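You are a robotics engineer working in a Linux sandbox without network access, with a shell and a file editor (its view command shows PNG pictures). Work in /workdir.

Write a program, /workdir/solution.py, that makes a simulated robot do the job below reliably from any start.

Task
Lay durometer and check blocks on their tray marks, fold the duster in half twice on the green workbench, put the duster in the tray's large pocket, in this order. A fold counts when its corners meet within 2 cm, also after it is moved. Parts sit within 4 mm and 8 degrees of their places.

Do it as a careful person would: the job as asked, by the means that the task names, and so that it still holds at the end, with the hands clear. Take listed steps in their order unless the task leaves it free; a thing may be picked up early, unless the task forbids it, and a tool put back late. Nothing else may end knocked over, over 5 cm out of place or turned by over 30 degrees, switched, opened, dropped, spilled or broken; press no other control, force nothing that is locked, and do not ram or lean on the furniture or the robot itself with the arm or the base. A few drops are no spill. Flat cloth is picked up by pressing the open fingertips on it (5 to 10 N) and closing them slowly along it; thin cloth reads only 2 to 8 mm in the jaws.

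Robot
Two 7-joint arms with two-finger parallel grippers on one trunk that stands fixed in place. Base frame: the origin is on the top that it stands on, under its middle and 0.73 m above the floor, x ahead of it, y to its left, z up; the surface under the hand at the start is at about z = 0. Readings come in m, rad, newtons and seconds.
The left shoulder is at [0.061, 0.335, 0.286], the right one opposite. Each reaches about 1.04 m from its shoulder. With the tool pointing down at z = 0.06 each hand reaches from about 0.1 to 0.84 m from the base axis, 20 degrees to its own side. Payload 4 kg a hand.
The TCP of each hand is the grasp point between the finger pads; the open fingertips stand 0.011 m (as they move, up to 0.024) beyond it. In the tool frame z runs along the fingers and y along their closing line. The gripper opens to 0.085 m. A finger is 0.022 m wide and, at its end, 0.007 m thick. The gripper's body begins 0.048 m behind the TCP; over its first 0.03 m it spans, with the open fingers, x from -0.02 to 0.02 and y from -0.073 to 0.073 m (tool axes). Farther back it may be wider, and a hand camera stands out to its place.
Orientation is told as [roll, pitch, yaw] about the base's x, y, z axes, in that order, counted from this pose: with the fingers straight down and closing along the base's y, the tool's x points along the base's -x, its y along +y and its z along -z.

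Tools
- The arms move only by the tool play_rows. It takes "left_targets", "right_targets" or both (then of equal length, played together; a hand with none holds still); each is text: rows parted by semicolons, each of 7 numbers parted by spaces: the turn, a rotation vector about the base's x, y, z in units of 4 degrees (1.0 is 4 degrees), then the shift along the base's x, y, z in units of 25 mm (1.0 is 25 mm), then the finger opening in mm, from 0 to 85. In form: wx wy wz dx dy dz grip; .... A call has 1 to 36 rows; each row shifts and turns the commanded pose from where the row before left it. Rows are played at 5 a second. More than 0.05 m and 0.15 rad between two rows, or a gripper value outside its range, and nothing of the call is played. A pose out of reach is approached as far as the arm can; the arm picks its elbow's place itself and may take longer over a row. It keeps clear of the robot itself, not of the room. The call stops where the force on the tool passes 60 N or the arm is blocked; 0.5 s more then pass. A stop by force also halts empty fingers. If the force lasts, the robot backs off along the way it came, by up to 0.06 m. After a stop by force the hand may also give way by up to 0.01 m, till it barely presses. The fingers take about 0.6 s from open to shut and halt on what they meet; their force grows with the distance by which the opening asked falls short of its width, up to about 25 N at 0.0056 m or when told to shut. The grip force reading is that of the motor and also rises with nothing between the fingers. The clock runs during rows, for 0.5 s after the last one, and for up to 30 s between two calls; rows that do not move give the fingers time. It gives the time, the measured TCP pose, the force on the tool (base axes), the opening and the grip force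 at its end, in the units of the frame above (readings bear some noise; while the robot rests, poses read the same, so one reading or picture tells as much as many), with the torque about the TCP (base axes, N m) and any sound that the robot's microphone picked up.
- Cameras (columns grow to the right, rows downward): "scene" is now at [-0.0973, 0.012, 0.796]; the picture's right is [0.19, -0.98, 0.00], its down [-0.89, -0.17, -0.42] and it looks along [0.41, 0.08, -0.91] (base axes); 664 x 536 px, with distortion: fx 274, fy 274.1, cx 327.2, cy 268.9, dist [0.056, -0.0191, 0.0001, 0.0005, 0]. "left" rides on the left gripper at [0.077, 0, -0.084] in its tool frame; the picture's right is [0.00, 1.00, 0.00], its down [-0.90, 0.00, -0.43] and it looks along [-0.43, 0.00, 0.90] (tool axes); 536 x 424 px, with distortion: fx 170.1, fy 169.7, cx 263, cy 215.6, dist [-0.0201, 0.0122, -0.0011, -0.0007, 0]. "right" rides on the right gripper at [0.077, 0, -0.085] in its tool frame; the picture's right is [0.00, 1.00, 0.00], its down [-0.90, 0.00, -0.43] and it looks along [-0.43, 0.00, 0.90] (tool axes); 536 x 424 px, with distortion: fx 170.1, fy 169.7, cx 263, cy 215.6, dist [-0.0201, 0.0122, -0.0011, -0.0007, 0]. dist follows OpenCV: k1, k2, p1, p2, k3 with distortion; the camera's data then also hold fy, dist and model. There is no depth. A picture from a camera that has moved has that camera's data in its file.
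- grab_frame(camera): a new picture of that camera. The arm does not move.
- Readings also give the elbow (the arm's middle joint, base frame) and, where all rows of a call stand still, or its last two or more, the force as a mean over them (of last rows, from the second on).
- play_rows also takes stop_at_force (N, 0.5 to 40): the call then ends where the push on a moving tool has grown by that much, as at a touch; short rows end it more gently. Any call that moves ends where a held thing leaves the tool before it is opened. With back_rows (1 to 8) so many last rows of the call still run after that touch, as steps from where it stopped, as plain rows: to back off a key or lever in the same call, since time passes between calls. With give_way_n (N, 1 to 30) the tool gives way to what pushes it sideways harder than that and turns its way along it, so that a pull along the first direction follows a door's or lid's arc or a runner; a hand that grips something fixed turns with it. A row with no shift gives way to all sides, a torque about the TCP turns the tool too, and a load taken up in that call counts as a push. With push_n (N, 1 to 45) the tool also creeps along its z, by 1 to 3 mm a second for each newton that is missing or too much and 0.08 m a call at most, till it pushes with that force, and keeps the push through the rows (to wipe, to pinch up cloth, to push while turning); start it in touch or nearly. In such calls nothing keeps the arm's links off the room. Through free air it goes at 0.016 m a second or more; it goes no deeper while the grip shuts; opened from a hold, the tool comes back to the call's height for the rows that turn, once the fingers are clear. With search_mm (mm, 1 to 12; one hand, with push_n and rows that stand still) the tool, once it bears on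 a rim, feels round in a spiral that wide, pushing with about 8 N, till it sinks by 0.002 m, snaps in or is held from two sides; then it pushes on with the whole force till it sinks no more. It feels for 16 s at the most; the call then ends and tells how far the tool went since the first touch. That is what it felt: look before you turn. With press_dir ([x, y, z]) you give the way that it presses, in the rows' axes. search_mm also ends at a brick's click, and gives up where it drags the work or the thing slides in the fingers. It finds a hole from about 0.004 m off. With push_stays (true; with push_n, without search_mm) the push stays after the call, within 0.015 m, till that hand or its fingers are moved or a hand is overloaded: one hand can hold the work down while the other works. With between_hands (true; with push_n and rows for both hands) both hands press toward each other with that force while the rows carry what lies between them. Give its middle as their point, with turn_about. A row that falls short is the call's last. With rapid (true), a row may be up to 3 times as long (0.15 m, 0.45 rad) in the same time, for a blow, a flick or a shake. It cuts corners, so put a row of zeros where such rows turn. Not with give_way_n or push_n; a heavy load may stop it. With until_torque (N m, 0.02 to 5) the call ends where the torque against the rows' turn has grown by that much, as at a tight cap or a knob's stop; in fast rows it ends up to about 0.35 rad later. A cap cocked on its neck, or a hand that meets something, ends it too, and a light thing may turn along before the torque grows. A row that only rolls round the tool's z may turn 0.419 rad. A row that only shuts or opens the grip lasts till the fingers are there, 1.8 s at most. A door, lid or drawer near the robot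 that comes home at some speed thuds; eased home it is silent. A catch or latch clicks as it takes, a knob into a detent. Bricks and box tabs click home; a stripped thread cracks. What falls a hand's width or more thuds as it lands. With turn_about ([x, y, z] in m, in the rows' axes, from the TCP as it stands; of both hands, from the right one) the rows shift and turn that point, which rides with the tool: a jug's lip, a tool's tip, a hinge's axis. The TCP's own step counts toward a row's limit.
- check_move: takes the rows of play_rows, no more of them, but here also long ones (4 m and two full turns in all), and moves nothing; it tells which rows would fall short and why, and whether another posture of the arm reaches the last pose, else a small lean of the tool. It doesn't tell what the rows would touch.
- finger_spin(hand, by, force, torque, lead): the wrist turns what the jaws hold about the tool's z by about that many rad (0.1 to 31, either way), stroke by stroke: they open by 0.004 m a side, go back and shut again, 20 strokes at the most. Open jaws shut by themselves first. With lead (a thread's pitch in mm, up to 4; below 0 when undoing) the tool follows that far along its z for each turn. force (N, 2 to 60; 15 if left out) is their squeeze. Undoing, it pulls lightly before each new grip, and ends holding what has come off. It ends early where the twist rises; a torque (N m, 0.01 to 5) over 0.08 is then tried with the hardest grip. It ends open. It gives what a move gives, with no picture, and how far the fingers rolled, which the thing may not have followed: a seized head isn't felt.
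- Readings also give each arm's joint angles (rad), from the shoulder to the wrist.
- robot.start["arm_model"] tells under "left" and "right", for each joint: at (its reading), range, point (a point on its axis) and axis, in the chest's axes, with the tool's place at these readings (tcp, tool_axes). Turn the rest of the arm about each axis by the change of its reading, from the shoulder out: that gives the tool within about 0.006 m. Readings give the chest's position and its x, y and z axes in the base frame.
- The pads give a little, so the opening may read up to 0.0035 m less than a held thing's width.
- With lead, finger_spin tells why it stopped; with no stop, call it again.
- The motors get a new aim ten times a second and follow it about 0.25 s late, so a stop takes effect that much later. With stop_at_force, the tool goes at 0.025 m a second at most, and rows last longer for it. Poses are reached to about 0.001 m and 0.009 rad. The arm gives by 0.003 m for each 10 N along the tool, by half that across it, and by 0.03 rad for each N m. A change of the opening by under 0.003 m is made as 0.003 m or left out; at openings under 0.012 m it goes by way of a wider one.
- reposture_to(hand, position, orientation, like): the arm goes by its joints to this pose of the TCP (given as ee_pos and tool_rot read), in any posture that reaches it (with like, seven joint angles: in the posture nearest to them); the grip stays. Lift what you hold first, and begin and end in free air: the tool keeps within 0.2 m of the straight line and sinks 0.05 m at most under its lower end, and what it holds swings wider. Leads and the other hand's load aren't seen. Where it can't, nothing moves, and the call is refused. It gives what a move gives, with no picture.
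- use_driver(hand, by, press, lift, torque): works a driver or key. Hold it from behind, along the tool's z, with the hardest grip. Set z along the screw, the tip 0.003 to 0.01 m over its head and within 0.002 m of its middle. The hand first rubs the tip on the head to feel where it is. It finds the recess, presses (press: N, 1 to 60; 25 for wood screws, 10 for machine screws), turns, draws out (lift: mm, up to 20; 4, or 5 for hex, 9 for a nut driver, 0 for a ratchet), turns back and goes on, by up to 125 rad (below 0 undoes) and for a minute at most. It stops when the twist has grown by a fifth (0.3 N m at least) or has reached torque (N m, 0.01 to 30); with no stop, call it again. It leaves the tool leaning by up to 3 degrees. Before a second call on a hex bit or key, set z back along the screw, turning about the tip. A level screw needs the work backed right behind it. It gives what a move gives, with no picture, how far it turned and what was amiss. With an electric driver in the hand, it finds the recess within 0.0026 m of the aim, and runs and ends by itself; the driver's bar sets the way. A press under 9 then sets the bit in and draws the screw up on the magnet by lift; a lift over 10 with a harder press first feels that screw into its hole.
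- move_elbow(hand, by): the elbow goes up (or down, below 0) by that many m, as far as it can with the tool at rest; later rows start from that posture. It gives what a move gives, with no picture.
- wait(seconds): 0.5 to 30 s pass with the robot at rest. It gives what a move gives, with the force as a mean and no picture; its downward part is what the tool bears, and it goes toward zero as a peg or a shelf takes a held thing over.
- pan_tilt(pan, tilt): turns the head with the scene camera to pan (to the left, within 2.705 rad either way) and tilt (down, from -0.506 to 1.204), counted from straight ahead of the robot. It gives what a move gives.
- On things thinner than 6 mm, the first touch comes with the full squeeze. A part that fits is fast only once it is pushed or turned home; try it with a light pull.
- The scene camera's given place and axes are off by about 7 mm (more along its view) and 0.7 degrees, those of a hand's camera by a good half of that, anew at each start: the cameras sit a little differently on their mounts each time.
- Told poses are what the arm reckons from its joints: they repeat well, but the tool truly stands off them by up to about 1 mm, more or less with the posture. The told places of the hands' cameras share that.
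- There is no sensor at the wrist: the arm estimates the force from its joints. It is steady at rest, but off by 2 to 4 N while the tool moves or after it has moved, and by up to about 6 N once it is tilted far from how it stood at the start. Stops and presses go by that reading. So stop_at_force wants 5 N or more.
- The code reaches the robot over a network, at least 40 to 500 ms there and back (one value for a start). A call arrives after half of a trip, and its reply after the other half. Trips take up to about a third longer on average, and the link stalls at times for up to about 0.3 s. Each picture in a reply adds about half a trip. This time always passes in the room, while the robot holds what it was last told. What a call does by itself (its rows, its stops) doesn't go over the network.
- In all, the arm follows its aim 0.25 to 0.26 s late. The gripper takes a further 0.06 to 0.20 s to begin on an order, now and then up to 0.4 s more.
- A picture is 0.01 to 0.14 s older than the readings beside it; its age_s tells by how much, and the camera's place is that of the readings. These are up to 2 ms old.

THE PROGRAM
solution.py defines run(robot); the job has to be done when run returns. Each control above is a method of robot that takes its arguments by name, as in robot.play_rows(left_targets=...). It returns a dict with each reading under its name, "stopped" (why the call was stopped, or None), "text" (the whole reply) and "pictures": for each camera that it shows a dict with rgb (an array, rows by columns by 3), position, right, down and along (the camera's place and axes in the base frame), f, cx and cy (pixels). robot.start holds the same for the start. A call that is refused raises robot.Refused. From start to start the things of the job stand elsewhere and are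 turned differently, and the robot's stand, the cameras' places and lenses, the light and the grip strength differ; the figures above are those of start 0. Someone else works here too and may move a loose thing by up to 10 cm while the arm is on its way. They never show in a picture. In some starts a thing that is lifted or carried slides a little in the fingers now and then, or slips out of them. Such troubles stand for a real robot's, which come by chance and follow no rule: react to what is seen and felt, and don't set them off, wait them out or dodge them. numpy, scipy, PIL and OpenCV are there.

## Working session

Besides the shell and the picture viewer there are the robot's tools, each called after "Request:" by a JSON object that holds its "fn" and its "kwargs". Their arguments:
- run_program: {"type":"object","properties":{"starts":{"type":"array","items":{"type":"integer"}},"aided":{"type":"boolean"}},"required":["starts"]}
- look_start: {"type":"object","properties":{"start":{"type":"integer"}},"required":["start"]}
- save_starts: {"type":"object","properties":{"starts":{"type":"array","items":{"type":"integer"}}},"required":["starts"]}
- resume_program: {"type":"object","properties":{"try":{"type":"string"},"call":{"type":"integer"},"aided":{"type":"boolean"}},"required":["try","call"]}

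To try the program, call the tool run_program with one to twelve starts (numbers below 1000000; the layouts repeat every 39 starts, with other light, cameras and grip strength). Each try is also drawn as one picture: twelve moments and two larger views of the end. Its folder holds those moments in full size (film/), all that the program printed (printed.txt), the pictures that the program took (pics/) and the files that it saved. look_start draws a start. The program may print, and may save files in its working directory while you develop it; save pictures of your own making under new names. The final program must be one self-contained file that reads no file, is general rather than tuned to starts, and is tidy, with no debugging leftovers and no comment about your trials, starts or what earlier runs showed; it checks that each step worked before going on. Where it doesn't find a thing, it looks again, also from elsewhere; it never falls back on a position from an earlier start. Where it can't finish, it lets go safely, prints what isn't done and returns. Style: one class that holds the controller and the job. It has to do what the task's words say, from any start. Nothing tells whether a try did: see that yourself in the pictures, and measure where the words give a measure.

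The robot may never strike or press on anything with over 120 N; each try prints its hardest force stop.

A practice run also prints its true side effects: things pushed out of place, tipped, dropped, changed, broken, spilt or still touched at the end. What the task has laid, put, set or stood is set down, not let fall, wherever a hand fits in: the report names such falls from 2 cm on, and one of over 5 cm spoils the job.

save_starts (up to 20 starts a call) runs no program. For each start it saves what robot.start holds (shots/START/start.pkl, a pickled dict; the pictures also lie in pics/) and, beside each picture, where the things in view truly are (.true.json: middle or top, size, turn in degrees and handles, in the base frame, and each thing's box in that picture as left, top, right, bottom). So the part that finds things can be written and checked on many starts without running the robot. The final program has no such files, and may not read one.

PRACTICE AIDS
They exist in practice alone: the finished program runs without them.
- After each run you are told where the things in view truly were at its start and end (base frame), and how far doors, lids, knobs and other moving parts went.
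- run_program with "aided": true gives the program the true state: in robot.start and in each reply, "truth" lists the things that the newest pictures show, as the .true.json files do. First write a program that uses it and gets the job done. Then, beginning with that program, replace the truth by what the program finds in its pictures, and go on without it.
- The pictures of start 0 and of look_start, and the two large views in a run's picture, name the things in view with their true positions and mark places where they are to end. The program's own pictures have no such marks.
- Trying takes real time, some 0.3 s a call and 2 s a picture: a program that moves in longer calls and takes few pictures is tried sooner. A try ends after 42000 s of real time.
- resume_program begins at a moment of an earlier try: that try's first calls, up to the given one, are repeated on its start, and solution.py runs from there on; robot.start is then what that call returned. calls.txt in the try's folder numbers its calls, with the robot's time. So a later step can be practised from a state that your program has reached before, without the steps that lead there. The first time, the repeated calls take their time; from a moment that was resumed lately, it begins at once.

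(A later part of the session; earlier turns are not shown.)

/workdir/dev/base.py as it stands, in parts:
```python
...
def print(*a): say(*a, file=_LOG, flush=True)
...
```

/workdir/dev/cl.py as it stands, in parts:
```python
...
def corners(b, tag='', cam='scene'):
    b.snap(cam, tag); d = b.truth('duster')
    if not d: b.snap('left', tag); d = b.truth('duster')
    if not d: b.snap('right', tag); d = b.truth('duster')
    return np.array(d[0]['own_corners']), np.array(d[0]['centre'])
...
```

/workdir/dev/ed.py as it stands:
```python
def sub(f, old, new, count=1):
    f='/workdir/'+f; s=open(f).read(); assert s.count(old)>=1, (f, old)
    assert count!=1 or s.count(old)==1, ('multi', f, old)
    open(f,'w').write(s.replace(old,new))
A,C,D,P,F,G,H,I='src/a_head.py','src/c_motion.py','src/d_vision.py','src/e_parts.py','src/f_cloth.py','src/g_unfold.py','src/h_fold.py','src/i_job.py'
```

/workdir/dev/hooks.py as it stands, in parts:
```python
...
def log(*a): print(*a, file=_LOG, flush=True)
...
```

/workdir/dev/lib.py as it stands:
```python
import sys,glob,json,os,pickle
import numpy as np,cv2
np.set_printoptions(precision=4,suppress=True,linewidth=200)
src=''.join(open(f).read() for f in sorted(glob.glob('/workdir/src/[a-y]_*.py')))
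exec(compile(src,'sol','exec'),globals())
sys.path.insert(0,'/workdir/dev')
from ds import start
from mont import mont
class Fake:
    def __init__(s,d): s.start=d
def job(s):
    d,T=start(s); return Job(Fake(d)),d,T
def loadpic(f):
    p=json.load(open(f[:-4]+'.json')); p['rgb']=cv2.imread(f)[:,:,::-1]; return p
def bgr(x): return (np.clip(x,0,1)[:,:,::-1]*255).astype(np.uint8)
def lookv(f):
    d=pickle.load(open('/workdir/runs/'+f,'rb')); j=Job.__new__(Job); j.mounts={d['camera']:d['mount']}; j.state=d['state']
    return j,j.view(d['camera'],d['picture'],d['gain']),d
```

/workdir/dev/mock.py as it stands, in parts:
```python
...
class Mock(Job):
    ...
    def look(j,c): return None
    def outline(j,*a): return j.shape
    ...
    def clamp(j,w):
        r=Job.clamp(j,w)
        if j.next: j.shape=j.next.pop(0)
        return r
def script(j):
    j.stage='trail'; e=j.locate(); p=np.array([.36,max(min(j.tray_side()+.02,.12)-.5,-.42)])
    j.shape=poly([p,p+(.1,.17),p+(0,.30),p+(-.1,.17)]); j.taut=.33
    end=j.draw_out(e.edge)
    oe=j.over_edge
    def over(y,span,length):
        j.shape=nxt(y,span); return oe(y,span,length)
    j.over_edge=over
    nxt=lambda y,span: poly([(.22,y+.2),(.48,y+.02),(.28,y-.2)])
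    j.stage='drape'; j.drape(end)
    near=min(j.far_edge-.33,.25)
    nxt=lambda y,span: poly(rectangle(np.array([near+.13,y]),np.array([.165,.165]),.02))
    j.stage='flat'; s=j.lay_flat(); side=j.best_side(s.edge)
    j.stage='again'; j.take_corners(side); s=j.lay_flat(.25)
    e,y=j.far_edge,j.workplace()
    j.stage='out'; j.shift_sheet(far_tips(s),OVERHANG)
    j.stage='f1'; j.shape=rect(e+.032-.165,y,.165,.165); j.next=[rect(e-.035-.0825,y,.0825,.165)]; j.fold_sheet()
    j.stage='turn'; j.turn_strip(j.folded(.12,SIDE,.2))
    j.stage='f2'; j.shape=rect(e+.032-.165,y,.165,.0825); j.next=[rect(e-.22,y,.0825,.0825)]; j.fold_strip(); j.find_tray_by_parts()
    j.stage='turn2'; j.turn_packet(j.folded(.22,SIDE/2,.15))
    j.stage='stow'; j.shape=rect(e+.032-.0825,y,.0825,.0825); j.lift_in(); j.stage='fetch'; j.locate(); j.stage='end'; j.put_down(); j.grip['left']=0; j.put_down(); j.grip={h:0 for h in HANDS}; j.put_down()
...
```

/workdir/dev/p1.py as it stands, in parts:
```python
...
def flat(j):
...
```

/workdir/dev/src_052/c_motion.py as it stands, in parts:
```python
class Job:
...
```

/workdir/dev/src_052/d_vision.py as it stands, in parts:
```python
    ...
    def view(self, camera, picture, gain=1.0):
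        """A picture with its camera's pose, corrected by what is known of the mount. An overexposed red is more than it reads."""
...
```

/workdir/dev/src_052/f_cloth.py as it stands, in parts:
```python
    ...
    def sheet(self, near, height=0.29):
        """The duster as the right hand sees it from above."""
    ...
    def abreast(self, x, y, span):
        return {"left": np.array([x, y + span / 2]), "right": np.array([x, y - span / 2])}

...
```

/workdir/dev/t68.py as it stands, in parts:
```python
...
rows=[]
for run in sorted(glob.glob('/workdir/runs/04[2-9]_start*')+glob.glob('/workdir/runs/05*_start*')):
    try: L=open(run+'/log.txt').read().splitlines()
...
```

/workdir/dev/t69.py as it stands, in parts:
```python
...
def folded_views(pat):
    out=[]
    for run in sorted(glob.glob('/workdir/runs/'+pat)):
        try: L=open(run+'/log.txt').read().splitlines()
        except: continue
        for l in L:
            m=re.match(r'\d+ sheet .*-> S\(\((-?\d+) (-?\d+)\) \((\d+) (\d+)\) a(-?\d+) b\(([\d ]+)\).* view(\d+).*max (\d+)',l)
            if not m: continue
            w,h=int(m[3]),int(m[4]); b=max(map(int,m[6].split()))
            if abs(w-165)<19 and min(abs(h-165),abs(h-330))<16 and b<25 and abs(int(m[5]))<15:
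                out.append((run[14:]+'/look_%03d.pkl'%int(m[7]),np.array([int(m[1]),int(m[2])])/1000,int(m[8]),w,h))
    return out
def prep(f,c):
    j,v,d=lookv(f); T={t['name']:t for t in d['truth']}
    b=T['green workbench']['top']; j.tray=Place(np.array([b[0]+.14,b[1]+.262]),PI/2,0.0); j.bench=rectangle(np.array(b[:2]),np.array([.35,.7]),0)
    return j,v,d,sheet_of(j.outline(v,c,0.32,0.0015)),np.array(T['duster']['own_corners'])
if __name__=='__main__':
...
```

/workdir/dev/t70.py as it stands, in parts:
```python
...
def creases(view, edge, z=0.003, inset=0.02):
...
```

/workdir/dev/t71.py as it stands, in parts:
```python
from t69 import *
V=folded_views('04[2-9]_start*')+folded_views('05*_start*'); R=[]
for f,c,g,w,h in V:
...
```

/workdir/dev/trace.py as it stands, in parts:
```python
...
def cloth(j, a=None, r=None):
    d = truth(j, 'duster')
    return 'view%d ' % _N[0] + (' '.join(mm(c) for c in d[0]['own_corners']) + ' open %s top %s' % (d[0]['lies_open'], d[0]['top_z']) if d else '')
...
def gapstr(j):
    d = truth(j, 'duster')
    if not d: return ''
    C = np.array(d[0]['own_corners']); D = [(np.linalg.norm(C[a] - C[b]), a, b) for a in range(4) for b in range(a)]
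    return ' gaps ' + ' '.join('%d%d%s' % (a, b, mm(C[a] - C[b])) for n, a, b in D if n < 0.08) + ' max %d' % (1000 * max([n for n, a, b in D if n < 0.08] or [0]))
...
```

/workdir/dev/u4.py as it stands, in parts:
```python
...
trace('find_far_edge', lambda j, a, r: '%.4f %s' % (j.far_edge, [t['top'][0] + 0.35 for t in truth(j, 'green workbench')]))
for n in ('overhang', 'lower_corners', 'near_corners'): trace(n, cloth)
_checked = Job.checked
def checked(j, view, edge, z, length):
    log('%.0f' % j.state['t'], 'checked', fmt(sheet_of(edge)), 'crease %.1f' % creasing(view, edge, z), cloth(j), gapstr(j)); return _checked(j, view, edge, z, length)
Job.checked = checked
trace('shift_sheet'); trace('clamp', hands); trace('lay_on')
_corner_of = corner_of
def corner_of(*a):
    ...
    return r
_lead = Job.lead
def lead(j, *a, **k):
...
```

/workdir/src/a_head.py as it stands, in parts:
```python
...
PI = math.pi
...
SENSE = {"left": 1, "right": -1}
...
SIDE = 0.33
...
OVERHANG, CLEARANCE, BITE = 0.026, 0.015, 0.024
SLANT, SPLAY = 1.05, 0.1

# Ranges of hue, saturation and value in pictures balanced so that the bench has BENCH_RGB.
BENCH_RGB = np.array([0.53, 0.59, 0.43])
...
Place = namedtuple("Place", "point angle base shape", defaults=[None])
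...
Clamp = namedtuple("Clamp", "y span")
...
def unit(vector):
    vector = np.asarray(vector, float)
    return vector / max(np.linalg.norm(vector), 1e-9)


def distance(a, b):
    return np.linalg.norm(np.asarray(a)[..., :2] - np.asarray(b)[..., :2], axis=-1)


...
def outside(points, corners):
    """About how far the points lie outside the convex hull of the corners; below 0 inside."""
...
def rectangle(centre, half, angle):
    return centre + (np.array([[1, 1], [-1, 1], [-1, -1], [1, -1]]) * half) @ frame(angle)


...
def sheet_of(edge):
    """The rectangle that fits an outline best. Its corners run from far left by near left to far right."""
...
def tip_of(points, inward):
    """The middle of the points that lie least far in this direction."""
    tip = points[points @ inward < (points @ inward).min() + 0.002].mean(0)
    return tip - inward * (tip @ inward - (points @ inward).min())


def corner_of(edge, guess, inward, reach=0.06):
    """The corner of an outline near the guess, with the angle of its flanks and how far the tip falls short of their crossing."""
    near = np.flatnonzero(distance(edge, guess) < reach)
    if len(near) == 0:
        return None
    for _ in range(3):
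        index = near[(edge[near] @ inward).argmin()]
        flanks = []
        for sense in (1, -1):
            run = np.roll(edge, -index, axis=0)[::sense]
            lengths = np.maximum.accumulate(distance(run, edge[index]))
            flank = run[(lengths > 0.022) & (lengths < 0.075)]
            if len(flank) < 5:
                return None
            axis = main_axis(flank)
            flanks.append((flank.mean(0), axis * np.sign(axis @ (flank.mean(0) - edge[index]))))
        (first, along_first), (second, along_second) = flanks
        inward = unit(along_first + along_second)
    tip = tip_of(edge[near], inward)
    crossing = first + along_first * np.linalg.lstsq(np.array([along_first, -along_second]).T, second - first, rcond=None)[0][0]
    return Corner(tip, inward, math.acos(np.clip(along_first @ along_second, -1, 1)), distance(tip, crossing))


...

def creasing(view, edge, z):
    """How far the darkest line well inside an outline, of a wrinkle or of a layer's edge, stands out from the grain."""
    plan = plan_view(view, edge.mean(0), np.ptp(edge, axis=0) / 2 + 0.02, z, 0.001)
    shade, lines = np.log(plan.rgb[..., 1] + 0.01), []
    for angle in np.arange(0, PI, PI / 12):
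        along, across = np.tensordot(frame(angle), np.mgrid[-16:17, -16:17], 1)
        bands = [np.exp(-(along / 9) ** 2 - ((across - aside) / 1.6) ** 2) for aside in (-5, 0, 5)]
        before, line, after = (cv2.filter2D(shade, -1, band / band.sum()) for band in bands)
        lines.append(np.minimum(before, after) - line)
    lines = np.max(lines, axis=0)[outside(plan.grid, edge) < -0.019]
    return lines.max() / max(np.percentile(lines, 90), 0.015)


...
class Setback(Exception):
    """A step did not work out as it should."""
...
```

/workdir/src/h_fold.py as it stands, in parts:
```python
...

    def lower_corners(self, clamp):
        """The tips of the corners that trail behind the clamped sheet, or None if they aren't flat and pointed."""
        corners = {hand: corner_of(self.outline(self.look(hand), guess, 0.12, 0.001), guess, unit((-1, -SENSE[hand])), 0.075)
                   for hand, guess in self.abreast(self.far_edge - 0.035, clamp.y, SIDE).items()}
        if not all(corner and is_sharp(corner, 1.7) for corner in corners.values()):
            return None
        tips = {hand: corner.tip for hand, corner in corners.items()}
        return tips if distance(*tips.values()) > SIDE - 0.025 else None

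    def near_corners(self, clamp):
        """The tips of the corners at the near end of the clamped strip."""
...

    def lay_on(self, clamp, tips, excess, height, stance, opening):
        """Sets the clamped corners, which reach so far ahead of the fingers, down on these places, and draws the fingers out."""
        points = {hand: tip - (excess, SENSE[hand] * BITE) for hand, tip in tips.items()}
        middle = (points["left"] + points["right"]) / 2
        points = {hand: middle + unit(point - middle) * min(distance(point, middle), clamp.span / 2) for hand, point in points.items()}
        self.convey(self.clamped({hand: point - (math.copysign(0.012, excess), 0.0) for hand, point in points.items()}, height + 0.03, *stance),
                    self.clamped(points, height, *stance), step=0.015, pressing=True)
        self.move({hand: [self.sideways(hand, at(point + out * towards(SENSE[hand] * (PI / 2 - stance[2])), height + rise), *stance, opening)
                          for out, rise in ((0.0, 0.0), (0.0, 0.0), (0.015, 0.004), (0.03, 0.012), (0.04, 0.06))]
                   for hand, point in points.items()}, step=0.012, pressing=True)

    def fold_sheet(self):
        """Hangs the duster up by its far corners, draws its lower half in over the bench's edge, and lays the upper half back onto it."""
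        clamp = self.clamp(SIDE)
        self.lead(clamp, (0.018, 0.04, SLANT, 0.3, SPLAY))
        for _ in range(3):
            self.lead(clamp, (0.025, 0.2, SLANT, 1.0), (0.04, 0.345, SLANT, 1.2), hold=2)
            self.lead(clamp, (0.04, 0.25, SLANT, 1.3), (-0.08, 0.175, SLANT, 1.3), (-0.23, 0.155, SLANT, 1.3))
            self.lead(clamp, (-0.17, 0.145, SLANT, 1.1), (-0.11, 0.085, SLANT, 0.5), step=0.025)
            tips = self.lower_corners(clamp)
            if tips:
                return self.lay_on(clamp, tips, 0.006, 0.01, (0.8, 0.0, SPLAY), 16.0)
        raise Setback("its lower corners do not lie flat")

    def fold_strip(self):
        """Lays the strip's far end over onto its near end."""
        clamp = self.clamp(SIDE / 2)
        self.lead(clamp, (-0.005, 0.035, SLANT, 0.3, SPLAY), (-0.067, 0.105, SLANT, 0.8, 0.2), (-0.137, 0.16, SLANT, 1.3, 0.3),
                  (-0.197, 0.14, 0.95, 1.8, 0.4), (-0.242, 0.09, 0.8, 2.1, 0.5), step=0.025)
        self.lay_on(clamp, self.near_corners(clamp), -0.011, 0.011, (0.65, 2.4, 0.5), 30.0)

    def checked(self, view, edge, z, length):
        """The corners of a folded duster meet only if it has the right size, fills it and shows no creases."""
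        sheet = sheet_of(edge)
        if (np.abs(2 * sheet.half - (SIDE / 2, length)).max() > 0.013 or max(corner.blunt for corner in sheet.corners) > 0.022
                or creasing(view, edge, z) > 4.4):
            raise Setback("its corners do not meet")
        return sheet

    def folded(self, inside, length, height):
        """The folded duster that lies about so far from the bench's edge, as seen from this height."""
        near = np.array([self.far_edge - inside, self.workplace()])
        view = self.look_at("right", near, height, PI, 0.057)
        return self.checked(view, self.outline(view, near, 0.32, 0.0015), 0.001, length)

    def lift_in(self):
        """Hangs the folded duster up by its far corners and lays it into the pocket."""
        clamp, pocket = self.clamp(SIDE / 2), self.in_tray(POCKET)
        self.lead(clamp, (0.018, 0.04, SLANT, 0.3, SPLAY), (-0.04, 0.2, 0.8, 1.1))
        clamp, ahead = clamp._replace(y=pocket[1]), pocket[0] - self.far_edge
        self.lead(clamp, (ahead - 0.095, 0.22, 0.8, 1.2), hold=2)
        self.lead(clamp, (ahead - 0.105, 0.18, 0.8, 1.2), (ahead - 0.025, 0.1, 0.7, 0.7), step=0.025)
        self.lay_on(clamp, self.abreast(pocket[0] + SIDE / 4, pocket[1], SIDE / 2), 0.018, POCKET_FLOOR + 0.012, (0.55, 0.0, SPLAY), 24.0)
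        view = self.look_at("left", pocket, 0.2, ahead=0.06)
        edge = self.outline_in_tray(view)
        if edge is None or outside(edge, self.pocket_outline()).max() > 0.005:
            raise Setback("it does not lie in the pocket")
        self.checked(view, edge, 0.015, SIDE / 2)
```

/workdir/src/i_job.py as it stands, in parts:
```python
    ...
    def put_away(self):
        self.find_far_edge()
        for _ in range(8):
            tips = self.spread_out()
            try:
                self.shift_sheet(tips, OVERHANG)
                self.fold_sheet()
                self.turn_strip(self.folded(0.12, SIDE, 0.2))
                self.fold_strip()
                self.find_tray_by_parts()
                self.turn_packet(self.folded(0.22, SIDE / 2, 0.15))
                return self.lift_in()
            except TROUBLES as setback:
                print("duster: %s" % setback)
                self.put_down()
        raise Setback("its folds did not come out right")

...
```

```bash
cd /workdir; cat src/e_parts.py
```

```text
    def survey(self):
        """Finds the bench, the tray, the duster and, roughly, the parts."""
        view = self.view("scene", self.robot.start["pictures"]["scene"], self.gains["scene"])
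        self.find_bench(view)
        self.find_marks(view)
        self.find_heap(view)
        for name in SHAPES:
            for point in self.candidates(view, name)[:1]:
                self.places[name] = Place(point, 0.0, 0.0)

    def views(self, hand, points):
        """Pictures of the bench, from the head and then from the hand above each of the points."""
        yield self.look("scene")
        for point in points:
            yield self.look_at(hand, point, 0.24, ahead=0.03)
            yield self.look("scene")

    def find_marks(self, view):
        if not self.find_tray(view):
            points = [SHOULDER["left"][:2] + 0.4 * towards(angle) for angle in (-0.2, -0.8, 0.3)]
            if not any(self.find_tray(view) for view in self.views("left", points)):
                raise Setback("the tray was not found")

    # ----------------------------------------------------------------- parts

    def search(self, name):
        """Finds a part and measures it from close by. If nothing looks as it should, its rough place will do."""
        points = [SHOULDER["right"][:2] + r * towards(angle) for r, angle in
                  ((0.25, -0.6), (0.4, 0.0), (0.3, 0.9), (0.58, 0.8), (0.42, -0.5))]
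        tried, last = [], [self.places[name].point] if name in self.places else []
        for view in self.views("right", points):
            self.find_heap(view)
            for point in self.candidates(view, name)[:2] + last:
                earlier = sum(distance(point, other) < 0.03 for other in tried)
                if earlier < 3:
                    tried.append(point)
                    hand = self.nearest_hand(point)
                    yaw = self.easy_yaw(hand, point) + 1.2 * (-1) ** earlier if earlier else None
                    place = self.measure(hand, name, Place(point, 0.0, self.support(point)), yaw)
                    if place:
                        return place
        mark = self.in_tray(MARKS[name])
        for point, shape in [(mark, None)] + [(point, ASKEW[name]) for point in last + [mark] + tried]:
            place = self.measure(self.nearest_hand(point), name, Place(point, 0.0, self.support(point), shape))
            if place:
                return place
        raise Setback("it was not found")

    def nearest_hand(self, point):
        return "left" if self.radius("left", point) < 0.6 else "right"

    def measure(self, hand, name, place, yaw=None):
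        """The part's place as seen from right above it, followed if it has moved."""
        for _ in range(3):
            self.sight = self.look_at(hand, place.point, place.base + 0.085, yaw)
            seen = self.part(self.sight, name, place)
            if seen is None or outside(seen.point, self.bench) > 0:
                return None
            settled = distance(seen.point, place.point) < 0.025 and self.support(seen.point) == seen.base
            place = self.places[name] = seen._replace(base=self.support(seen.point))
            if settled:
                return place
        return None

    def grasp_pose(self, place, grasp):
        """Where the TCP is when the fingers hold the part."""
        shape = place.shape
        tilt = grasp.pitch * normal(towards(grasp.yaw))
        height = (shape.grip_height if grasp.final else 0.004) + 0.011 * abs(math.sin(grasp.pitch))
        middle = at(place.point + shape.grip_along * towards(place.angle), place.base + height + 0.005)
        return middle - attitude(grasp.yaw, tilt)[:, 2] * (tip_depth(1000 * grasp.width) - 0.005), tilt

    def grasps(self, name, place):
        """The ways to take the part, best first. A final one lets the left hand lay it on its mark."""
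        shape, askew = place.shape, place.shape is ASKEW[name]
        plan = plan_view(self.sight, place.point, 0.06, place.base + 0.015, 0.001)
        things = coloured(plan, "orange", *(BLOCKS if name == "durometer" else ("teal", *set(BLOCKS) - {name})))
        for wall, middle in ((self.tray_outline(), -0.004), (self.pocket_outline(), 0.004)):
            things |= np.abs(outside(plan.grid, wall) - middle) < 0.006
        middle, options = place.point + shape.grip_along * towards(place.angle), []
        for hand in HANDS:
            for quarter in np.arange(0, 4, 2 if name == "durometer" else 0.25 if askew else 1):
                yaw = self.yaw_for(hand, middle, place.angle + quarter * PI / 2, 2 * PI)
                width, local = shape.length if quarter % 2 else shape.width, np.abs((plan.grid - middle) @ frame(yaw).T)
                crowded = things[(local[..., 0] < 0.014) & (local[..., 1] > 0.017) & (local[..., 1] < width / 2 + 0.019)].mean()
                axis = normal(towards(yaw))
                pitch = max((self.lean(hand, at(middle, z), axis) @ axis for z in (0.03, 0.09)), key=abs)
                pitch = min(pitch, STEEPEST - shape.tipping * (width == shape.width))
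                final = hand == "left" and pitch == 0 and quarter % 2 == 0 and shape is SHAPES[name] and place.base < FOAM
                cost = 2 * abs(pitch) + (0.4 * quarter if final else 1.0) + 6 * crowded
                cost += 1.5 * (width != shape.width) + shape.tipping * (quarter > 0)
                cost += 100 * self.strain(hand, at(middle, 0.03), pitch * axis) + 0.05 * abs(yaw - self.pose(hand)[3])
                cost += 3 * max(0.0, abs(yaw - self.easy_yaw(hand, middle)) - 2.2)
                cost += 3 * (distance(middle, SHOULDER[HANDS[hand == "left"]]) < 0.22)
                options.append((cost, Grasp(hand, yaw, pitch, width, final)))
        return [grasp for _, grasp in sorted(options)]

    def pick(self, name, place, choice):
        """Takes the part and lifts it a little. If the fingers meet something or close otherwise than they should, it is held askew."""
        for _ in range(3):
            grasp = self.grasps(name, place)[choice]
            hand, before = grasp.hand, place
            place = self.measure(hand, name, place, grasp.yaw)
            if place is None:
                raise Setback("it was lost from sight")
            change = wrap(place.angle - before.angle)
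            if distance(place.point, before.point) < 0.012 and abs(change) < 0.2 and place.shape == before.shape:
                break
        else:
            raise Setback("it does not lie still")
        grasp = grasp._replace(yaw=grasp.yaw + change)
        goal, tilt = self.grasp_pose(place, grasp)
        opening = 1000 * grasp.width + (16 if hand in self.calibrated else 26)
        if not self.move({hand: [way(goal + 0.05 * UP, grasp.yaw, opening, tilt), way(goal + 0.024 * UP, tilt=tilt)]}):
            raise Setback("the hand does not get to it")
        arrived = self.move({hand: way(goal, tilt=tilt)}, stop_at_force=12)
        self.move({hand: way(grip=0)})
        if not 0.015 < self.width(hand) < 0.048:
            raise Setback("the fingers missed it")
        pose = self.pose(hand)
        offset = np.array([(place.point - pose[:2]) @ towards(pose[3]), place.base - pose[2]])
        hold = Hold(hand, name, place.shape, grasp.width, grasp.pitch, offset, wrap(round((place.angle - grasp.yaw) / (PI / 2)) * PI / 2))
        if not arrived or not self.holds(hold) or place.shape is ASKEW[name]:
            hold = hold._replace(shape=ASKEW[name], offset=np.array([offset[0], -pose[2]]))
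        self.hold = hold
        self.move({hand: way(pose[:3] + 0.03 * UP, tilt=tilt)}, step=0.02)
        self.check_hold(hold)
        return hold, grasp.final and hold.shape is SHAPES[name]

    def holds(self, hold):
        if hold.shape is ASKEW[hold.name]:
            return self.width(hold.hand) > 0.015
        return abs(self.width(hold.hand) - hold.width) < 0.004

    def check_hold(self, hold):
        if not self.holds(hold):
            raise Setback("it is not in the fingers")

    def held_at(self, hold, point, base, yaw):
        """The waypoint that brings the held part's underside to this point and height."""
        return way(at(point - hold.offset[0] * towards(yaw), base - hold.offset[1]), yaw, None, hold.pitch * normal(towards(yaw)))

    def route(self, hand, name, start, goal):
        """The corner of a short way for a part that leads over nothing else, whether it does lead over the duster, and its cost."""
        margin = SHAPES[name].radius + 0.015
        vias = np.stack(np.meshgrid(np.arange(0.14, 0.6, 0.03), np.arange(-0.5, 0.5, 0.03)), -1).reshape(-1, 2)
        vias = np.vstack([(start + goal) / 2, vias[outside(vias, self.bench) < -0.04]])
        parts = np.linspace(0, 1, 12)[:, None, None]
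        points = np.concatenate([start + parts * (vias - start), vias + parts * (goal - vias)])
        radii = self.radius(hand, points)
        inner, outer = min(0.28, *self.radius(hand, [start, goal])), max(0.66, *self.radius(hand, [start, goal]))
        barred = (radii < inner - 0.005) | (radii > outer + 0.005) | (distance(points, POSTS[0]) < 0.16)
        over = np.clip(margin - outside(points, self.heap), 0, None).max(0) if self.heap is not None else 0 * vias[:, 0]
        costs = distance(start, vias) + distance(vias, goal) + 10 * barred.any(0) + 10 * np.minimum(over, 0.06)
        for other in set(self.places) - {name}:
            costs += 4 * np.clip(margin + SHAPES[other].radius - distance(points, self.places[other].point), 0, None).max(0)
        best = np.argmin(costs)
        return vias[best], over[best] > 0.01, costs[best]

    def headroom(self, point):
        return CARRY + POCKET_FLOOR * (outside(point, self.tray_outline()) < 0.06)

    def carry(self, hold, goal, yaw):
        """Carries the held part low over the bench."""
        hand, now = hold.hand, self.pose(hold.hand)
        start = now[:2] + hold.offset[0] * towards(now[3])
        via, over_heap, _ = self.route(hand, hold.name, start, goal)
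        share = distance(start, via) / max(distance(start, via) + distance(via, goal), 1e-6)
        middle = self.easy_yaw(hand, via) + (1 - share) * self.twist(hand) + share * (yaw - self.easy_yaw(hand, goal))
        stations = [(start, now[3])] + self.line(hand, start, via, now[3], middle) + self.line(hand, via, goal, middle, yaw)
        path = []
        for point, turn in stations[:-1]:
            position, _, _, tilt = self.held_at(hold, point, 0.085 if over_heap else self.headroom(point), turn)
            path.append(way(position, turn, None, tilt if self.strain(hand, position, tilt) == 0 else None))
        arrived = self.move({hand: path + [self.held_at(hold, goal, self.headroom(goal), yaw)]}, step=0.04, hold=1)
        self.check_hold(hold)
        if not arrived:
            raise Setback("the hand did not get there")

    def free_spot(self, hold, for_hand):
        """A clear spot on the bench that both hands reach, and the yaw to set the part down with."""
        size, start = hold.shape.radius, self.position(hold.hand)[:2]
        spots = np.stack(np.meshgrid(np.arange(0.16, 0.56, 0.03), np.arange(-0.33, 0.4, 0.03)), -1).reshape(-1, 2)
        room = [outside(spots, self.tray_outline()) - 0.03, -outside(spots, self.bench) - 0.025]
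        room += [distance(spots, post) - 0.15 for post in POSTS]
        room += [distance(spots, place.point) - SHAPES[name].radius - 0.025 for name, place in self.places.items() if name != hold.name]
        room += [outside(spots, self.heap) - 0.025] if self.heap is not None else []
        costs = 30 * np.clip(size - np.min(room, axis=0), 0, None) + distance(spots, start)
        for hand, reach in ((hold.hand, 0.63), (for_hand, 0.58)):
            costs += 20 * np.clip(np.abs(self.radius(hand, spots) - (reach + 0.3) / 2) - (reach - 0.3) / 2, 0, None)
        spot = min(spots[np.argsort(costs)[:25]], key=lambda spot: costs[distance(spots, spot).argmin()]
                   + self.route(hold.hand, hold.name, start, spot)[2] - distance(spot, start)
                   + self.route(for_hand, hold.name, spot, self.in_tray(MARKS[hold.name]))[2])

        def bother(yaw):
            position, _, _, tilt = self.held_at(hold, spot, 0.02, yaw)
            awkward = abs(wrap(yaw + hold.turn - self.easy_yaw(for_hand, spot)))
            return abs(yaw - self.pose(hold.hand)[3]) + 5 * max(0.0, awkward - 1.6) + 200 * self.strain(hold.hand, position, tilt)

        return spot, min(self.easy_yaw(hold.hand, spot) + np.linspace(-2.2, 2.2, 45), key=bother)

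    def lower(self, hold, point, base, yaw):
        """Lowers the held part until it bears on something, and tells at what height that was."""
        self.move({hold.hand: self.held_at(hold, point, base + 0.014, yaw)}, hold=1)
        self.check_hold(hold)
        doubt = RIM if hold.shape is ASKEW[hold.name] else 0.002
        self.move({hold.hand: self.held_at(hold, point, base - doubt, yaw)}, stop_at_force=8, step=0.003)
        return self.position(hold.hand)[2] + hold.offset[1]

    def let_go(self, hand):
        pose, self.hold = self.pose(hand), None
        opening = min(85.0, max(20.0, 1000 * self.width(hand) + 11))
        self.move({hand: [way(grip=opening), way(pose[:3] + 0.05 * UP, tilt=pose[4:])]}, step=0.03)

    def hand_over(self, hold):
        """Sets the part down where the left hand can take it. A tumbled block is tipped onto its next face."""
        tipped, tipping = hold, hold.shape.tipping * (hold.width == hold.shape.width)
        if tipping:
            middle = frame(tipping) @ (hold.offset + (0.0, hold.shape.height / 2))
            tipped = hold._replace(pitch=hold.pitch + tipping, offset=middle - (0.0, 0.0175))
        spot, yaw = self.free_spot(tipped, "left")
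        self.carry(hold, spot, yaw)
        self.lower(tipped, spot, 0.0, yaw)
        self.let_go(hold.hand)
        self.places[hold.name] = Place(spot, yaw + hold.turn * (not tipping), 0.0, SHAPES[hold.name])

    def insert(self, hold, feel):
        """Lays the held part into the recess of its mark."""
        hand, name = hold.hand, hold.name
        for _ in range(3):
            point = self.in_tray(MARKS[name])
            yaw = self.yaw_for(hand, point, self.tray.angle - hold.turn, 2 * PI)
            self.carry(hold, point + (CAMERA_OFFSET + hold.offset[0]) * towards(yaw), yaw)
            view = self.look(hand)
            mark = self.mark(view, name, point)
            if mark is None:
                self.find_marks(self.look("scene"))
                continue
            self.note_mark(name, mark)
            if distance(mark.point, point) < 0.02:
                break
        else:
            raise Setback("its mark was not found")
        yaw += wrap(mark.angle - hold.turn - yaw)
        self.move({hand: self.held_at(hold, mark.point, self.headroom(mark.point), yaw)})
        base = self.lower(hold, mark.point, RECESS_FLOOR, yaw)
        if base > RECESS_FLOOR + 0.004 and feel:
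            self.move({hand: way()}, push_n=10, search_mm=5)
            base = self.position(hand)[2] + hold.offset[1]
        if base > RECESS_FLOOR + 0.004:
            raise Setback("it does not go into its recess")
        self.let_go(hand)
        self.places[name] = mark

    def seated(self, name):
        """Whether the part lies on the floor of its recess."""
        mark = self.places[name]
        place = self.part(self.look_at("left", mark.point, mark.base + 0.085, self.yaw_for("left", mark.point, mark.angle)), name, mark)
        return (place is not None and place.shape == SHAPES[name]
                and distance(place.point, mark.point) < 0.003 and abs(wrap(place.angle - mark.angle)) < 0.1)

    def find_tray_by_parts(self):
        """Finds the tray anew, by the parts that lie in it."""
        point = self.in_tray(MARKS["yellow"])
        view = self.look_at("left", point, 0.13, self.yaw_for("left", point, self.tray.angle + PI / 2))
        places = {name: self.part(view, name, Place(self.in_tray(MARKS[name]), 0.0, RECESS_FLOOR)) for name in ("durometer", "blue")}
        if all(places.values()):
            row = places["blue"].point - places["durometer"].point
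            if abs(np.linalg.norm(row) - distance(MARKS["blue"], MARKS["durometer"])) < 0.006:
                self.note_mark("blue", Place(places["blue"].point, heading(row), RECESS_FLOOR))

    def lay(self, name):
        """Takes one part to its mark."""
        place, insertions, mishaps = None, 0, 0
        for _ in range(16):
            try:
                place = place or self.search(name)
                rough = mishaps > 2 and mishaps % 2
                place = place._replace(shape=ASKEW[name]) if rough else place
                handy = name == BLOCKS[-1] or name in BLOCKS and 0.3 < self.radius("right", place.point) < 0.56
                if handy and "right" not in self.calibrated and mishaps < 2 and place.shape is BLOCK:
                    self.calibrate("right", place.point, place.base + BLOCK.height)
                hold, final = self.pick(name, place, (mishaps // 2 - rough) % 3)
                if not final:
                    self.hand_over(hold)
                    place, mishaps = self.places[name], 0
                    continue
                insertions += 1
                self.insert(hold, feel=insertions > 1)
                if self.seated(name):
                    return
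                raise Setback("it does not sit in its recess")
            except TROUBLES as setback:
                print("%s: %s" % (name, setback))
                mishaps += self.hold is None
                place = self.places[name] if self.recover() else None
        raise Setback("the %s is not on its mark" % name)

    def recover(self):
        """Frees the fingers. True if they held a part, which now stands on the bench."""
        hold = self.hold
        if hold and self.holds(hold):
            try:
                self.hand_over(hold)
                return True
            except Setback:
                pose = self.pose(hold.hand)
                if self.holds(hold):
                    self.move({hold.hand: way(at(pose, -hold.offset[1]), tilt=pose[4:])}, stop_at_force=8)
        if hold:
            self.places[hold.name] = Place(self.position(hold.hand)[:2], 0.0, 0.0)
        for hand in HANDS:
            if self.position(hand)[2] < 0.07 or self.grip[hand] == 0:
                self.let_go(hand)
        return False

    def lay_parts(self):
        for _ in range(3):
            self.calibrate("left", self.in_tray(MARKS["red"]), RECESS_FLOOR)
            if "left" in self.calibrated:
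                break
            self.find_marks(self.look("left"))
        self.find_tray(self.look("left"))
        for name in SHAPES:
            self.lay(name)
        for name in SHAPES:
            if not self.seated(name):
                self.lay(name)
```

```bash
cd /workdir/dev; cat > t73.py <<'E'
from t69 import *
def spike(edge, tip, reach):
    k=distance(edge,tip).argmin(); run=np.roll(edge,-k,axis=0)
    a,b=(r[np.argmax(distance(r,edge[k])>reach)]-edge[k] for r in (run,run[::-1]))
    return math.degrees(math.acos(unit(a)@unit(b)))
for run in sorted(glob.glob('/workdir/runs/04[89]_start*')+glob.glob('/workdir/runs/05*_start*')):
    for l in open(run+'/log.txt'):
        m=re.match(r'\d+ lower_corners \[\[(-?[\d.]+) ([\d.]+).*view(\d+)',l)
        if not m or float(m[2])<0.2: continue
        out=[]
        for n,y in ((int(m[3])-1,1),(int(m[3]),-1)):
            try:
                j,v,d=lookv(run[14:]+'/look_%03d.pkl'%n); T={t['name']:t for t in d['truth']}; b=T['green workbench']['top']; j.tray=Place(np.array([b[0]+.14,b[1]+.262]),PI/2,0.0); j.bench=rectangle(np.array(b[:2]),np.array([.35,.7]),0)
                C=np.array(T['duster']['own_corners']); g=np.array([b[0]+.315,float(m[1])+y*.165]); e=j.outline(v,g,0.12,0.001); c=corner_of(e,g,unit((-1,-y)),0.075)
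                C=C[C[:,2]<0.04]; t=C[distance(C,c.tip).argmin()]
                out.append('a%3.0f b%2.0f s%3.0f/%3.0f d%2.0f z%2.0f'%(math.degrees(c.angle),1000*c.blunt,spike(e,c.tip,0.012),spike(e,c.tip,0.02),1000*distance(t,c.tip),1000*t[2]))
            except Exception as x: out.append(str(x)[:20])
        print(run[14:].replace('start',''),m[3],' | '.join(out))
E
python3 t73.py
```

```text
052_114 75 a 98 b 1 s100/ 96 d 3 z 5 | a 77 b16 s118/113 d 1 z 4
052_114 77 a 99 b 1 s104/ 99 d 3 z 6 | a 85 b11 s118/113 d 1 z 2
052_40 137 a103 b 4 s124/113 d 3 z 4 | a 57 b25 s141/116 d 7 z 1
052_40 139 a102 b 5 s118/112 d 3 z 4 | a 54 b27 s136/119 d 7 z 1
052_40 141 a102 b 5 s118/110 d 2 z 4 | a 54 b25 s136/119 d 6 z 1
052_58 65 a102 b 8 s 95/ 87 d 3 z 3 | a 58 b22 s180/144 d14 z 1
052_58 67 a 99 b 6 s 95/ 87 d 2 z 3 | a 56 b21 s180/142 d15 z 1
052_58 69 a 99 b 5 s 90/ 90 d 2 z 3 | a 56 b21 s180/140 d14 z 1
052_58 102 a 99 b 6 s122/115 d 2 z 6 | a 97 b12 s108/104 d 1 z 1
052_81 56 a102 b 7 s124/110 d 3 z 5 | a 95 b 4 s113/110 d 2 z 1
052_86 67 a100 b 4 s119/104 d 1 z 5 | a 94 b 5 s113/107 d 1 z 1
052_86 102 a 23 b142 s180/172 d15 z27 | a 66 b21 s134/115 d 6 z 5
053_114 85 a 98 b 3 s 90/ 87 d 3 z 1 | a106 b 3 s113/101 d 1 z 2
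053_43 53 a 93 b 3 s104/101 d 3 z 1 | a 98 b 5 s122/115 d 2 z 4
053_58 62 a 98 b 2 s113/104 d 2 z 5 | a 95 b 5 s109/110 d 2 z 1
053_86 64 a109 b15 s104/ 98 d 3 z 9 | a 96 b 4 s118/107 d 2 z 4
053_86 66 a108 b15 s109/ 98 d 3 z 9 | a 94 b 3 s113/107 d 4 z 3
053_86 68 a108 b15 s104/ 98 d 3 z 8 | a 93 b 4 s118/104 d 2 z 3
053_86 79 a 99 b 7 s 99/ 96 d 2 z 1 | a 94 b 5 s113/107 d 2 z 1
```

```bash
cd /workdir/dev; python3 - <<'E'
from ed import *
sub(A,'''def corner_of(edge, guess, inward, reach=0.06):''','''def is_pointed(edge, tip):
    """Whether the outline runs out in a point here, which it doesn't where a corner is tucked under."""
    run = np.roll(edge, -distance(edge, tip).argmin(), axis=0)
    first, second = (unit(side[np.argmax(distance(side, run[0]) > 0.02)] - run[0]) for side in (run, run[::-1]))
    return first @ second > -0.55


def corner_of(edge, guess, inward, reach=0.06):''')
s=open('/workdir/'+H).read(); a=s.index('    def lower_corners('); b=s.index('    def lay_on(')
s=s[:a]+'''    def lower_corners(self, clamp, ahead, forward, single):
        """The tips of the corners that lie about so far from the bench's edge and point this way, or None if they aren't flat."""
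        width, tips = clamp.span + 2 * BITE, {}
        for hand, guess in self.abreast(self.far_edge + ahead, clamp.y, width).items():
            edge = self.outline(self.look(hand), guess, 0.12, 0.001)
            tips[hand] = tip_of(edge[distance(edge, guess) < 0.065], unit((-forward, -SENSE[hand])))
            if single and not is_pointed(edge, tips[hand]):
                return None
        return tips if abs(distance(*tips.values()) - width) < 0.025 else None

'''+s[b:]
open('/workdir/'+H,'w').write(s)
sub(H,'self.lower_corners(clamp)','self.lower_corners(clamp, -0.04, 1, single=True)')
sub(H,'''        self.lay_on(clamp, self.near_corners(clamp), -0.011, 0.011,''','''        tips = self.lower_corners(clamp, OVERHANG - SIDE, -1, single=False)
        if tips is None:
            raise Setback("its near end does not lie flat")
        self.lay_on(clamp, tips, -0.011, 0.011,''')
sub(A,'''def creasing(view, edge, z):
    """How far the darkest line well inside an outline, of a wrinkle or of a layer's edge, stands out from the grain."""''','''def creasing(view, edge, z, tips):
    """How far the darkest line inside an outline near these tips, of a wrinkle or of a layer's edge, stands out from the grain."""''')
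sub(A,'''    lines = np.max(lines, axis=0)[outside(plan.grid, edge) < -0.019]
    return lines.max() / max(np.percentile(lines, 90), 0.015)''','''    lines, inside = np.max(lines, axis=0), outside(plan.grid, edge) < -0.019
    near = np.min([distance(plan.grid, tip) for tip in tips], axis=0) < 0.09
    return lines[inside & near].max() / max(np.percentile(lines[inside], 90), 0.015)''')
sub(H,'''    def checked(self, view, edge, z, length):
        """The corners of a folded duster meet only if it has the right size, fills it and shows no creases."""
''','''    def checked(self, view, edge, z, length, loose):
        """The loose corners of a folded duster meet only if it has the right size, fills it and shows no creases near them."""
''')
sub(H,'creasing(view, edge, z) > 4.4','creasing(view, edge, z, [sheet.corners[k].tip for k in loose]) > 4.4')
sub(H,'def folded(self, inside, length, height):','def folded(self, inside, length, height, loose):')
sub(H,'0.001, length)','0.001, length, loose)')
sub(H,'self.checked(view, edge, 0.015, SIDE / 2)','self.checked(view, edge, 0.015, SIDE / 2, [FAR_LEFT])')
sub(I,'self.folded(0.12, SIDE, 0.2)','self.folded(0.12, SIDE, 0.2, [FAR_LEFT, FAR_RIGHT])')
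sub(I,'self.folded(0.22, SIDE / 2, 0.15)','self.folded(0.22, SIDE / 2, 0.15, [NEAR_LEFT])')
sub(A,'SLANT, SPLAY = 1.05, 0.1\n','SLANT, SPLAY = 1.05, 0.1\nFAR_LEFT, NEAR_LEFT, NEAR_RIGHT, FAR_RIGHT = range(4)\n')
sub('dev/u4.py',"('overhang', 'lower_corners', 'near_corners')","('overhang', 'lower_corners')")
sub('dev/u4.py',"def checked(j, view, edge, z, length):","def checked(j, view, edge, z, length, loose):")
sub('dev/u4.py',"creasing(view, edge, z), cloth(j), gapstr(j)); return _checked(j, view, edge, z, length)","creasing(view, edge, z, [sheet_of(edge).corners[k].tip for k in loose]), cloth(j), gapstr(j)); return _checked(j, view, edge, z, length, loose)")
s=open('/workdir/dev/u4.py').read(); a=s.index('_corner_of = corner_of'); b=s.index('_lead = Job.lead'); open('/workdir/dev/u4.py','w').write(s[:a]+s[b:])
sub('dev/mock.py','j.folded(.12,SIDE,.2)','j.folded(.12,SIDE,.2,[0,3])'); sub('dev/mock.py','j.folded(.22,SIDE/2,.15)','j.folded(.22,SIDE/2,.15,[1])')
E
cat > t74.py <<'E'
from t69 import *
for run in sorted(glob.glob('/workdir/runs/05[2-9]_start*')):
    for l in open(run+'/log.txt'):
        m=re.match(r'\d+ (?:lower|near)_corners \[\[(-?[\d.]+) ([\d.]+).*view(\d+)',l)
        if not m: continue
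        V={h:lookv(run[14:]+'/look_%03d.pkl'%n) for h,n in (('left',int(m[3])-1),('right',int(m[3])))}
        j,v,d=V['left']; 
        if d['camera']!='left': continue
        T={t['name']:t for t in d['truth']}; b=T['green workbench']['top']; j.tray=Place(np.array([b[0]+.14,b[1]+.262]),PI/2,0.0); j.bench=rectangle(np.array(b[:2]),np.array([.35,.7]),0); j.far_edge=b[0]+.35
        j.look=lambda h: V[h][1]; single=float(m[2])>.2; C=np.array(T['duster']['own_corners'])
        try: r=j.lower_corners(Clamp(float(m[1]),float(m[2])),*((-0.04,1) if single else (OVERHANG-SIDE,-1)),single)
        except Exception as x: r=None; print(repr(x),end='')
        print(run[14:].replace('start',''),m[3],'S' if single else 'strip',r and [round(1000*distance(C[C[:,2]<0.04],t).min()) for t in r.values()],end='; ')
print()
V=folded_views('04[2-9]_start*')+folded_views('05*_start*'); R=[]
for run in glob.glob('/workdir/runs/053*'):
    for l in open(run+'/log.txt'):
        m=re.match(r'\d+ checked S\(\((-?\d+) (-?\d+)\) \((\d+) (\d+)\).*view(\d+).*top ([\d.]+).*max (\d+)',l)
        if m and int(m[2])<60: V.append((run[14:]+'/look_%03d.pkl'%int(m[5]),np.array([int(m[1]),int(m[2])])/1000,int(m[7]),int(m[3]),int(m[4])))
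for f,c,g,w,h in V:
    j,v,d,s,C=prep(f,c); R.append((g or 99,round(float(creasing(v,s.edge,0.001,[k.tip for k in s.corners if distance(C,k.tip).min()<0.06])),1)))
print(sorted(R))
E
python3 t74.py; python3 mock.py | tail -1 | cut -c1-100
```

```text
052_114 75 S [3, 2]; 052_114 77 S [3, 1]; 052_114 87 strip [0, 109]; 052_40 137 S [2, 1]; 052_40 139 S [3, 1]; 052_40 141 S [2, 2]; 052_58 65 S [3, 1]; 052_58 67 S [1, 1]; 052_58 69 S [2, 2]; 052_58 102 S [2, 2]; 052_81 56 S [3, 1]; 052_81 62 strip [2, 161]; 052_86 67 S [2, 1]; 052_86 73 strip [2, 156]; 052_86 102 S None; 053_114 85 S [3, 1]; 053_114 91 strip [1, 149]; 053_43 53 S [3, 2]; 053_43 59 strip [2, 165]; 053_58 62 S [2, 2]; 053_58 68 strip [1, 161]; 053_86 64 S [2, 2]; 053_86 66 S [3, 3]; 053_86 68 S [3, 2]; 053_86 79 S [2, 2]; 053_86 85 strip [3, 159]; 
[(2, 2.1), (4, 2.5), (5, 1.9), (6, 2.4), (7, 1.9), (7, 1.9), (7, 2.2), (8, 2.1), (8, 2.2), (8, 2.8), (9, 1.4), (9, 1.9), (9, 2.1), (10, 2.2), (10, 2.3), (10, 2.5), (12, 1.8), (12, 2.0), (12, 2.1), (12, 2.6), (13, 2.3), (17, 9.0), (18, 1.8), (18, 1.9), (18, 2.0), (22, 2.0), (27, 1.8), (28, 1.7), (31, 6.3), (31, 17.5), (32, 7.0), (40, 2.6), (48, 6.0), (48, 14.4), (52, 5.7), (67, 6.4), (73, 4.1), (99, 8.9)]
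    trail r:0.08/1.3 | drape l:0.30/1.5 r:0.00/1.4 | flat l:0.38/1.5 r:0.26/2.1 | again l:0.38/1.3 r
```

```bash
cd /workdir; ls; ls src dev | head -150; wc src/*; cat dev/mk.sh
```

```text
dev
pics
runs
shots
solution.py
src
start0
v
dev:
bad63.pkl
base.py
ck.py
cl.py
cl.sh
crop.py
ds.py
e1.py
e10.py
e11.py
e12.py
e2.py
e3.py
e4.py
e5.py
e6.py
e7.py
e8.py
e9.py
ed.py
enh.py
f1.py
fing.py
fl.sh
geo.py
hooks.py
jaw.py
k1.py
k2.py
kin.py
lib.py
lp.py
lv.py
lz.py
mk.sh
mk2.sh
mock.py
mont.py
p1.py
pl.sh
res61.pkl
rows68.pkl
src_041
src_042
src_043
src_044
src_045
src_046
src_051
src_052
t.py
t2.py
t60.py
t61.py
t62.py
t63.py
t64.py
t65.py
t66.py
t67.py
t68.py
t69.py
t70.py
t71.py
t72.py
t73.py
t74.py
t_br.py
t_corner.py
t_corner2.py
t_dis.py
t_duro.py
t_duro2.py
t_edge.py
t_edge2.py
t_h2.py
t_heap.py
t_intray.py
t_lab.py
t_lop.py
t_over.py
t_pocket.py
t_sheet.py
t_size.py
t_tumb.py
t_wood.py
trace.py
u1.py
u2.py
u3.py
u4.py
view.py
x1.py
x2.py
x3.py
x4.py
x5.py
zoom.py

src:
a_head.py
c_motion.py
d_vision.py
e_parts.py
f_cloth.py
g_unfold.py
h_fold.py
i_job.py
  331  1979 14934 src/a_head.py
  160  1030  8982 src/c_motion.py
  312  2191 18822 src/d_vision.py
  329  2092 18877 src/e_parts.py
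  181  1210 10684 src/f_cloth.py
  117   760  6808 src/g_unfold.py
  157  1320 10877 src/h_fold.py
   37   113  1432 src/i_job.py
 1624 10695 91416 total
#!/bin/bash
# mk.sh exp "extra line"
cd /workdir; (cat src/[a-y]_*.py dev/hooks.py dev/trace.py dev/$1.py; echo "$2") > solution.py; python3 -m py_compile solution.py; rm -rf __pycache__
```

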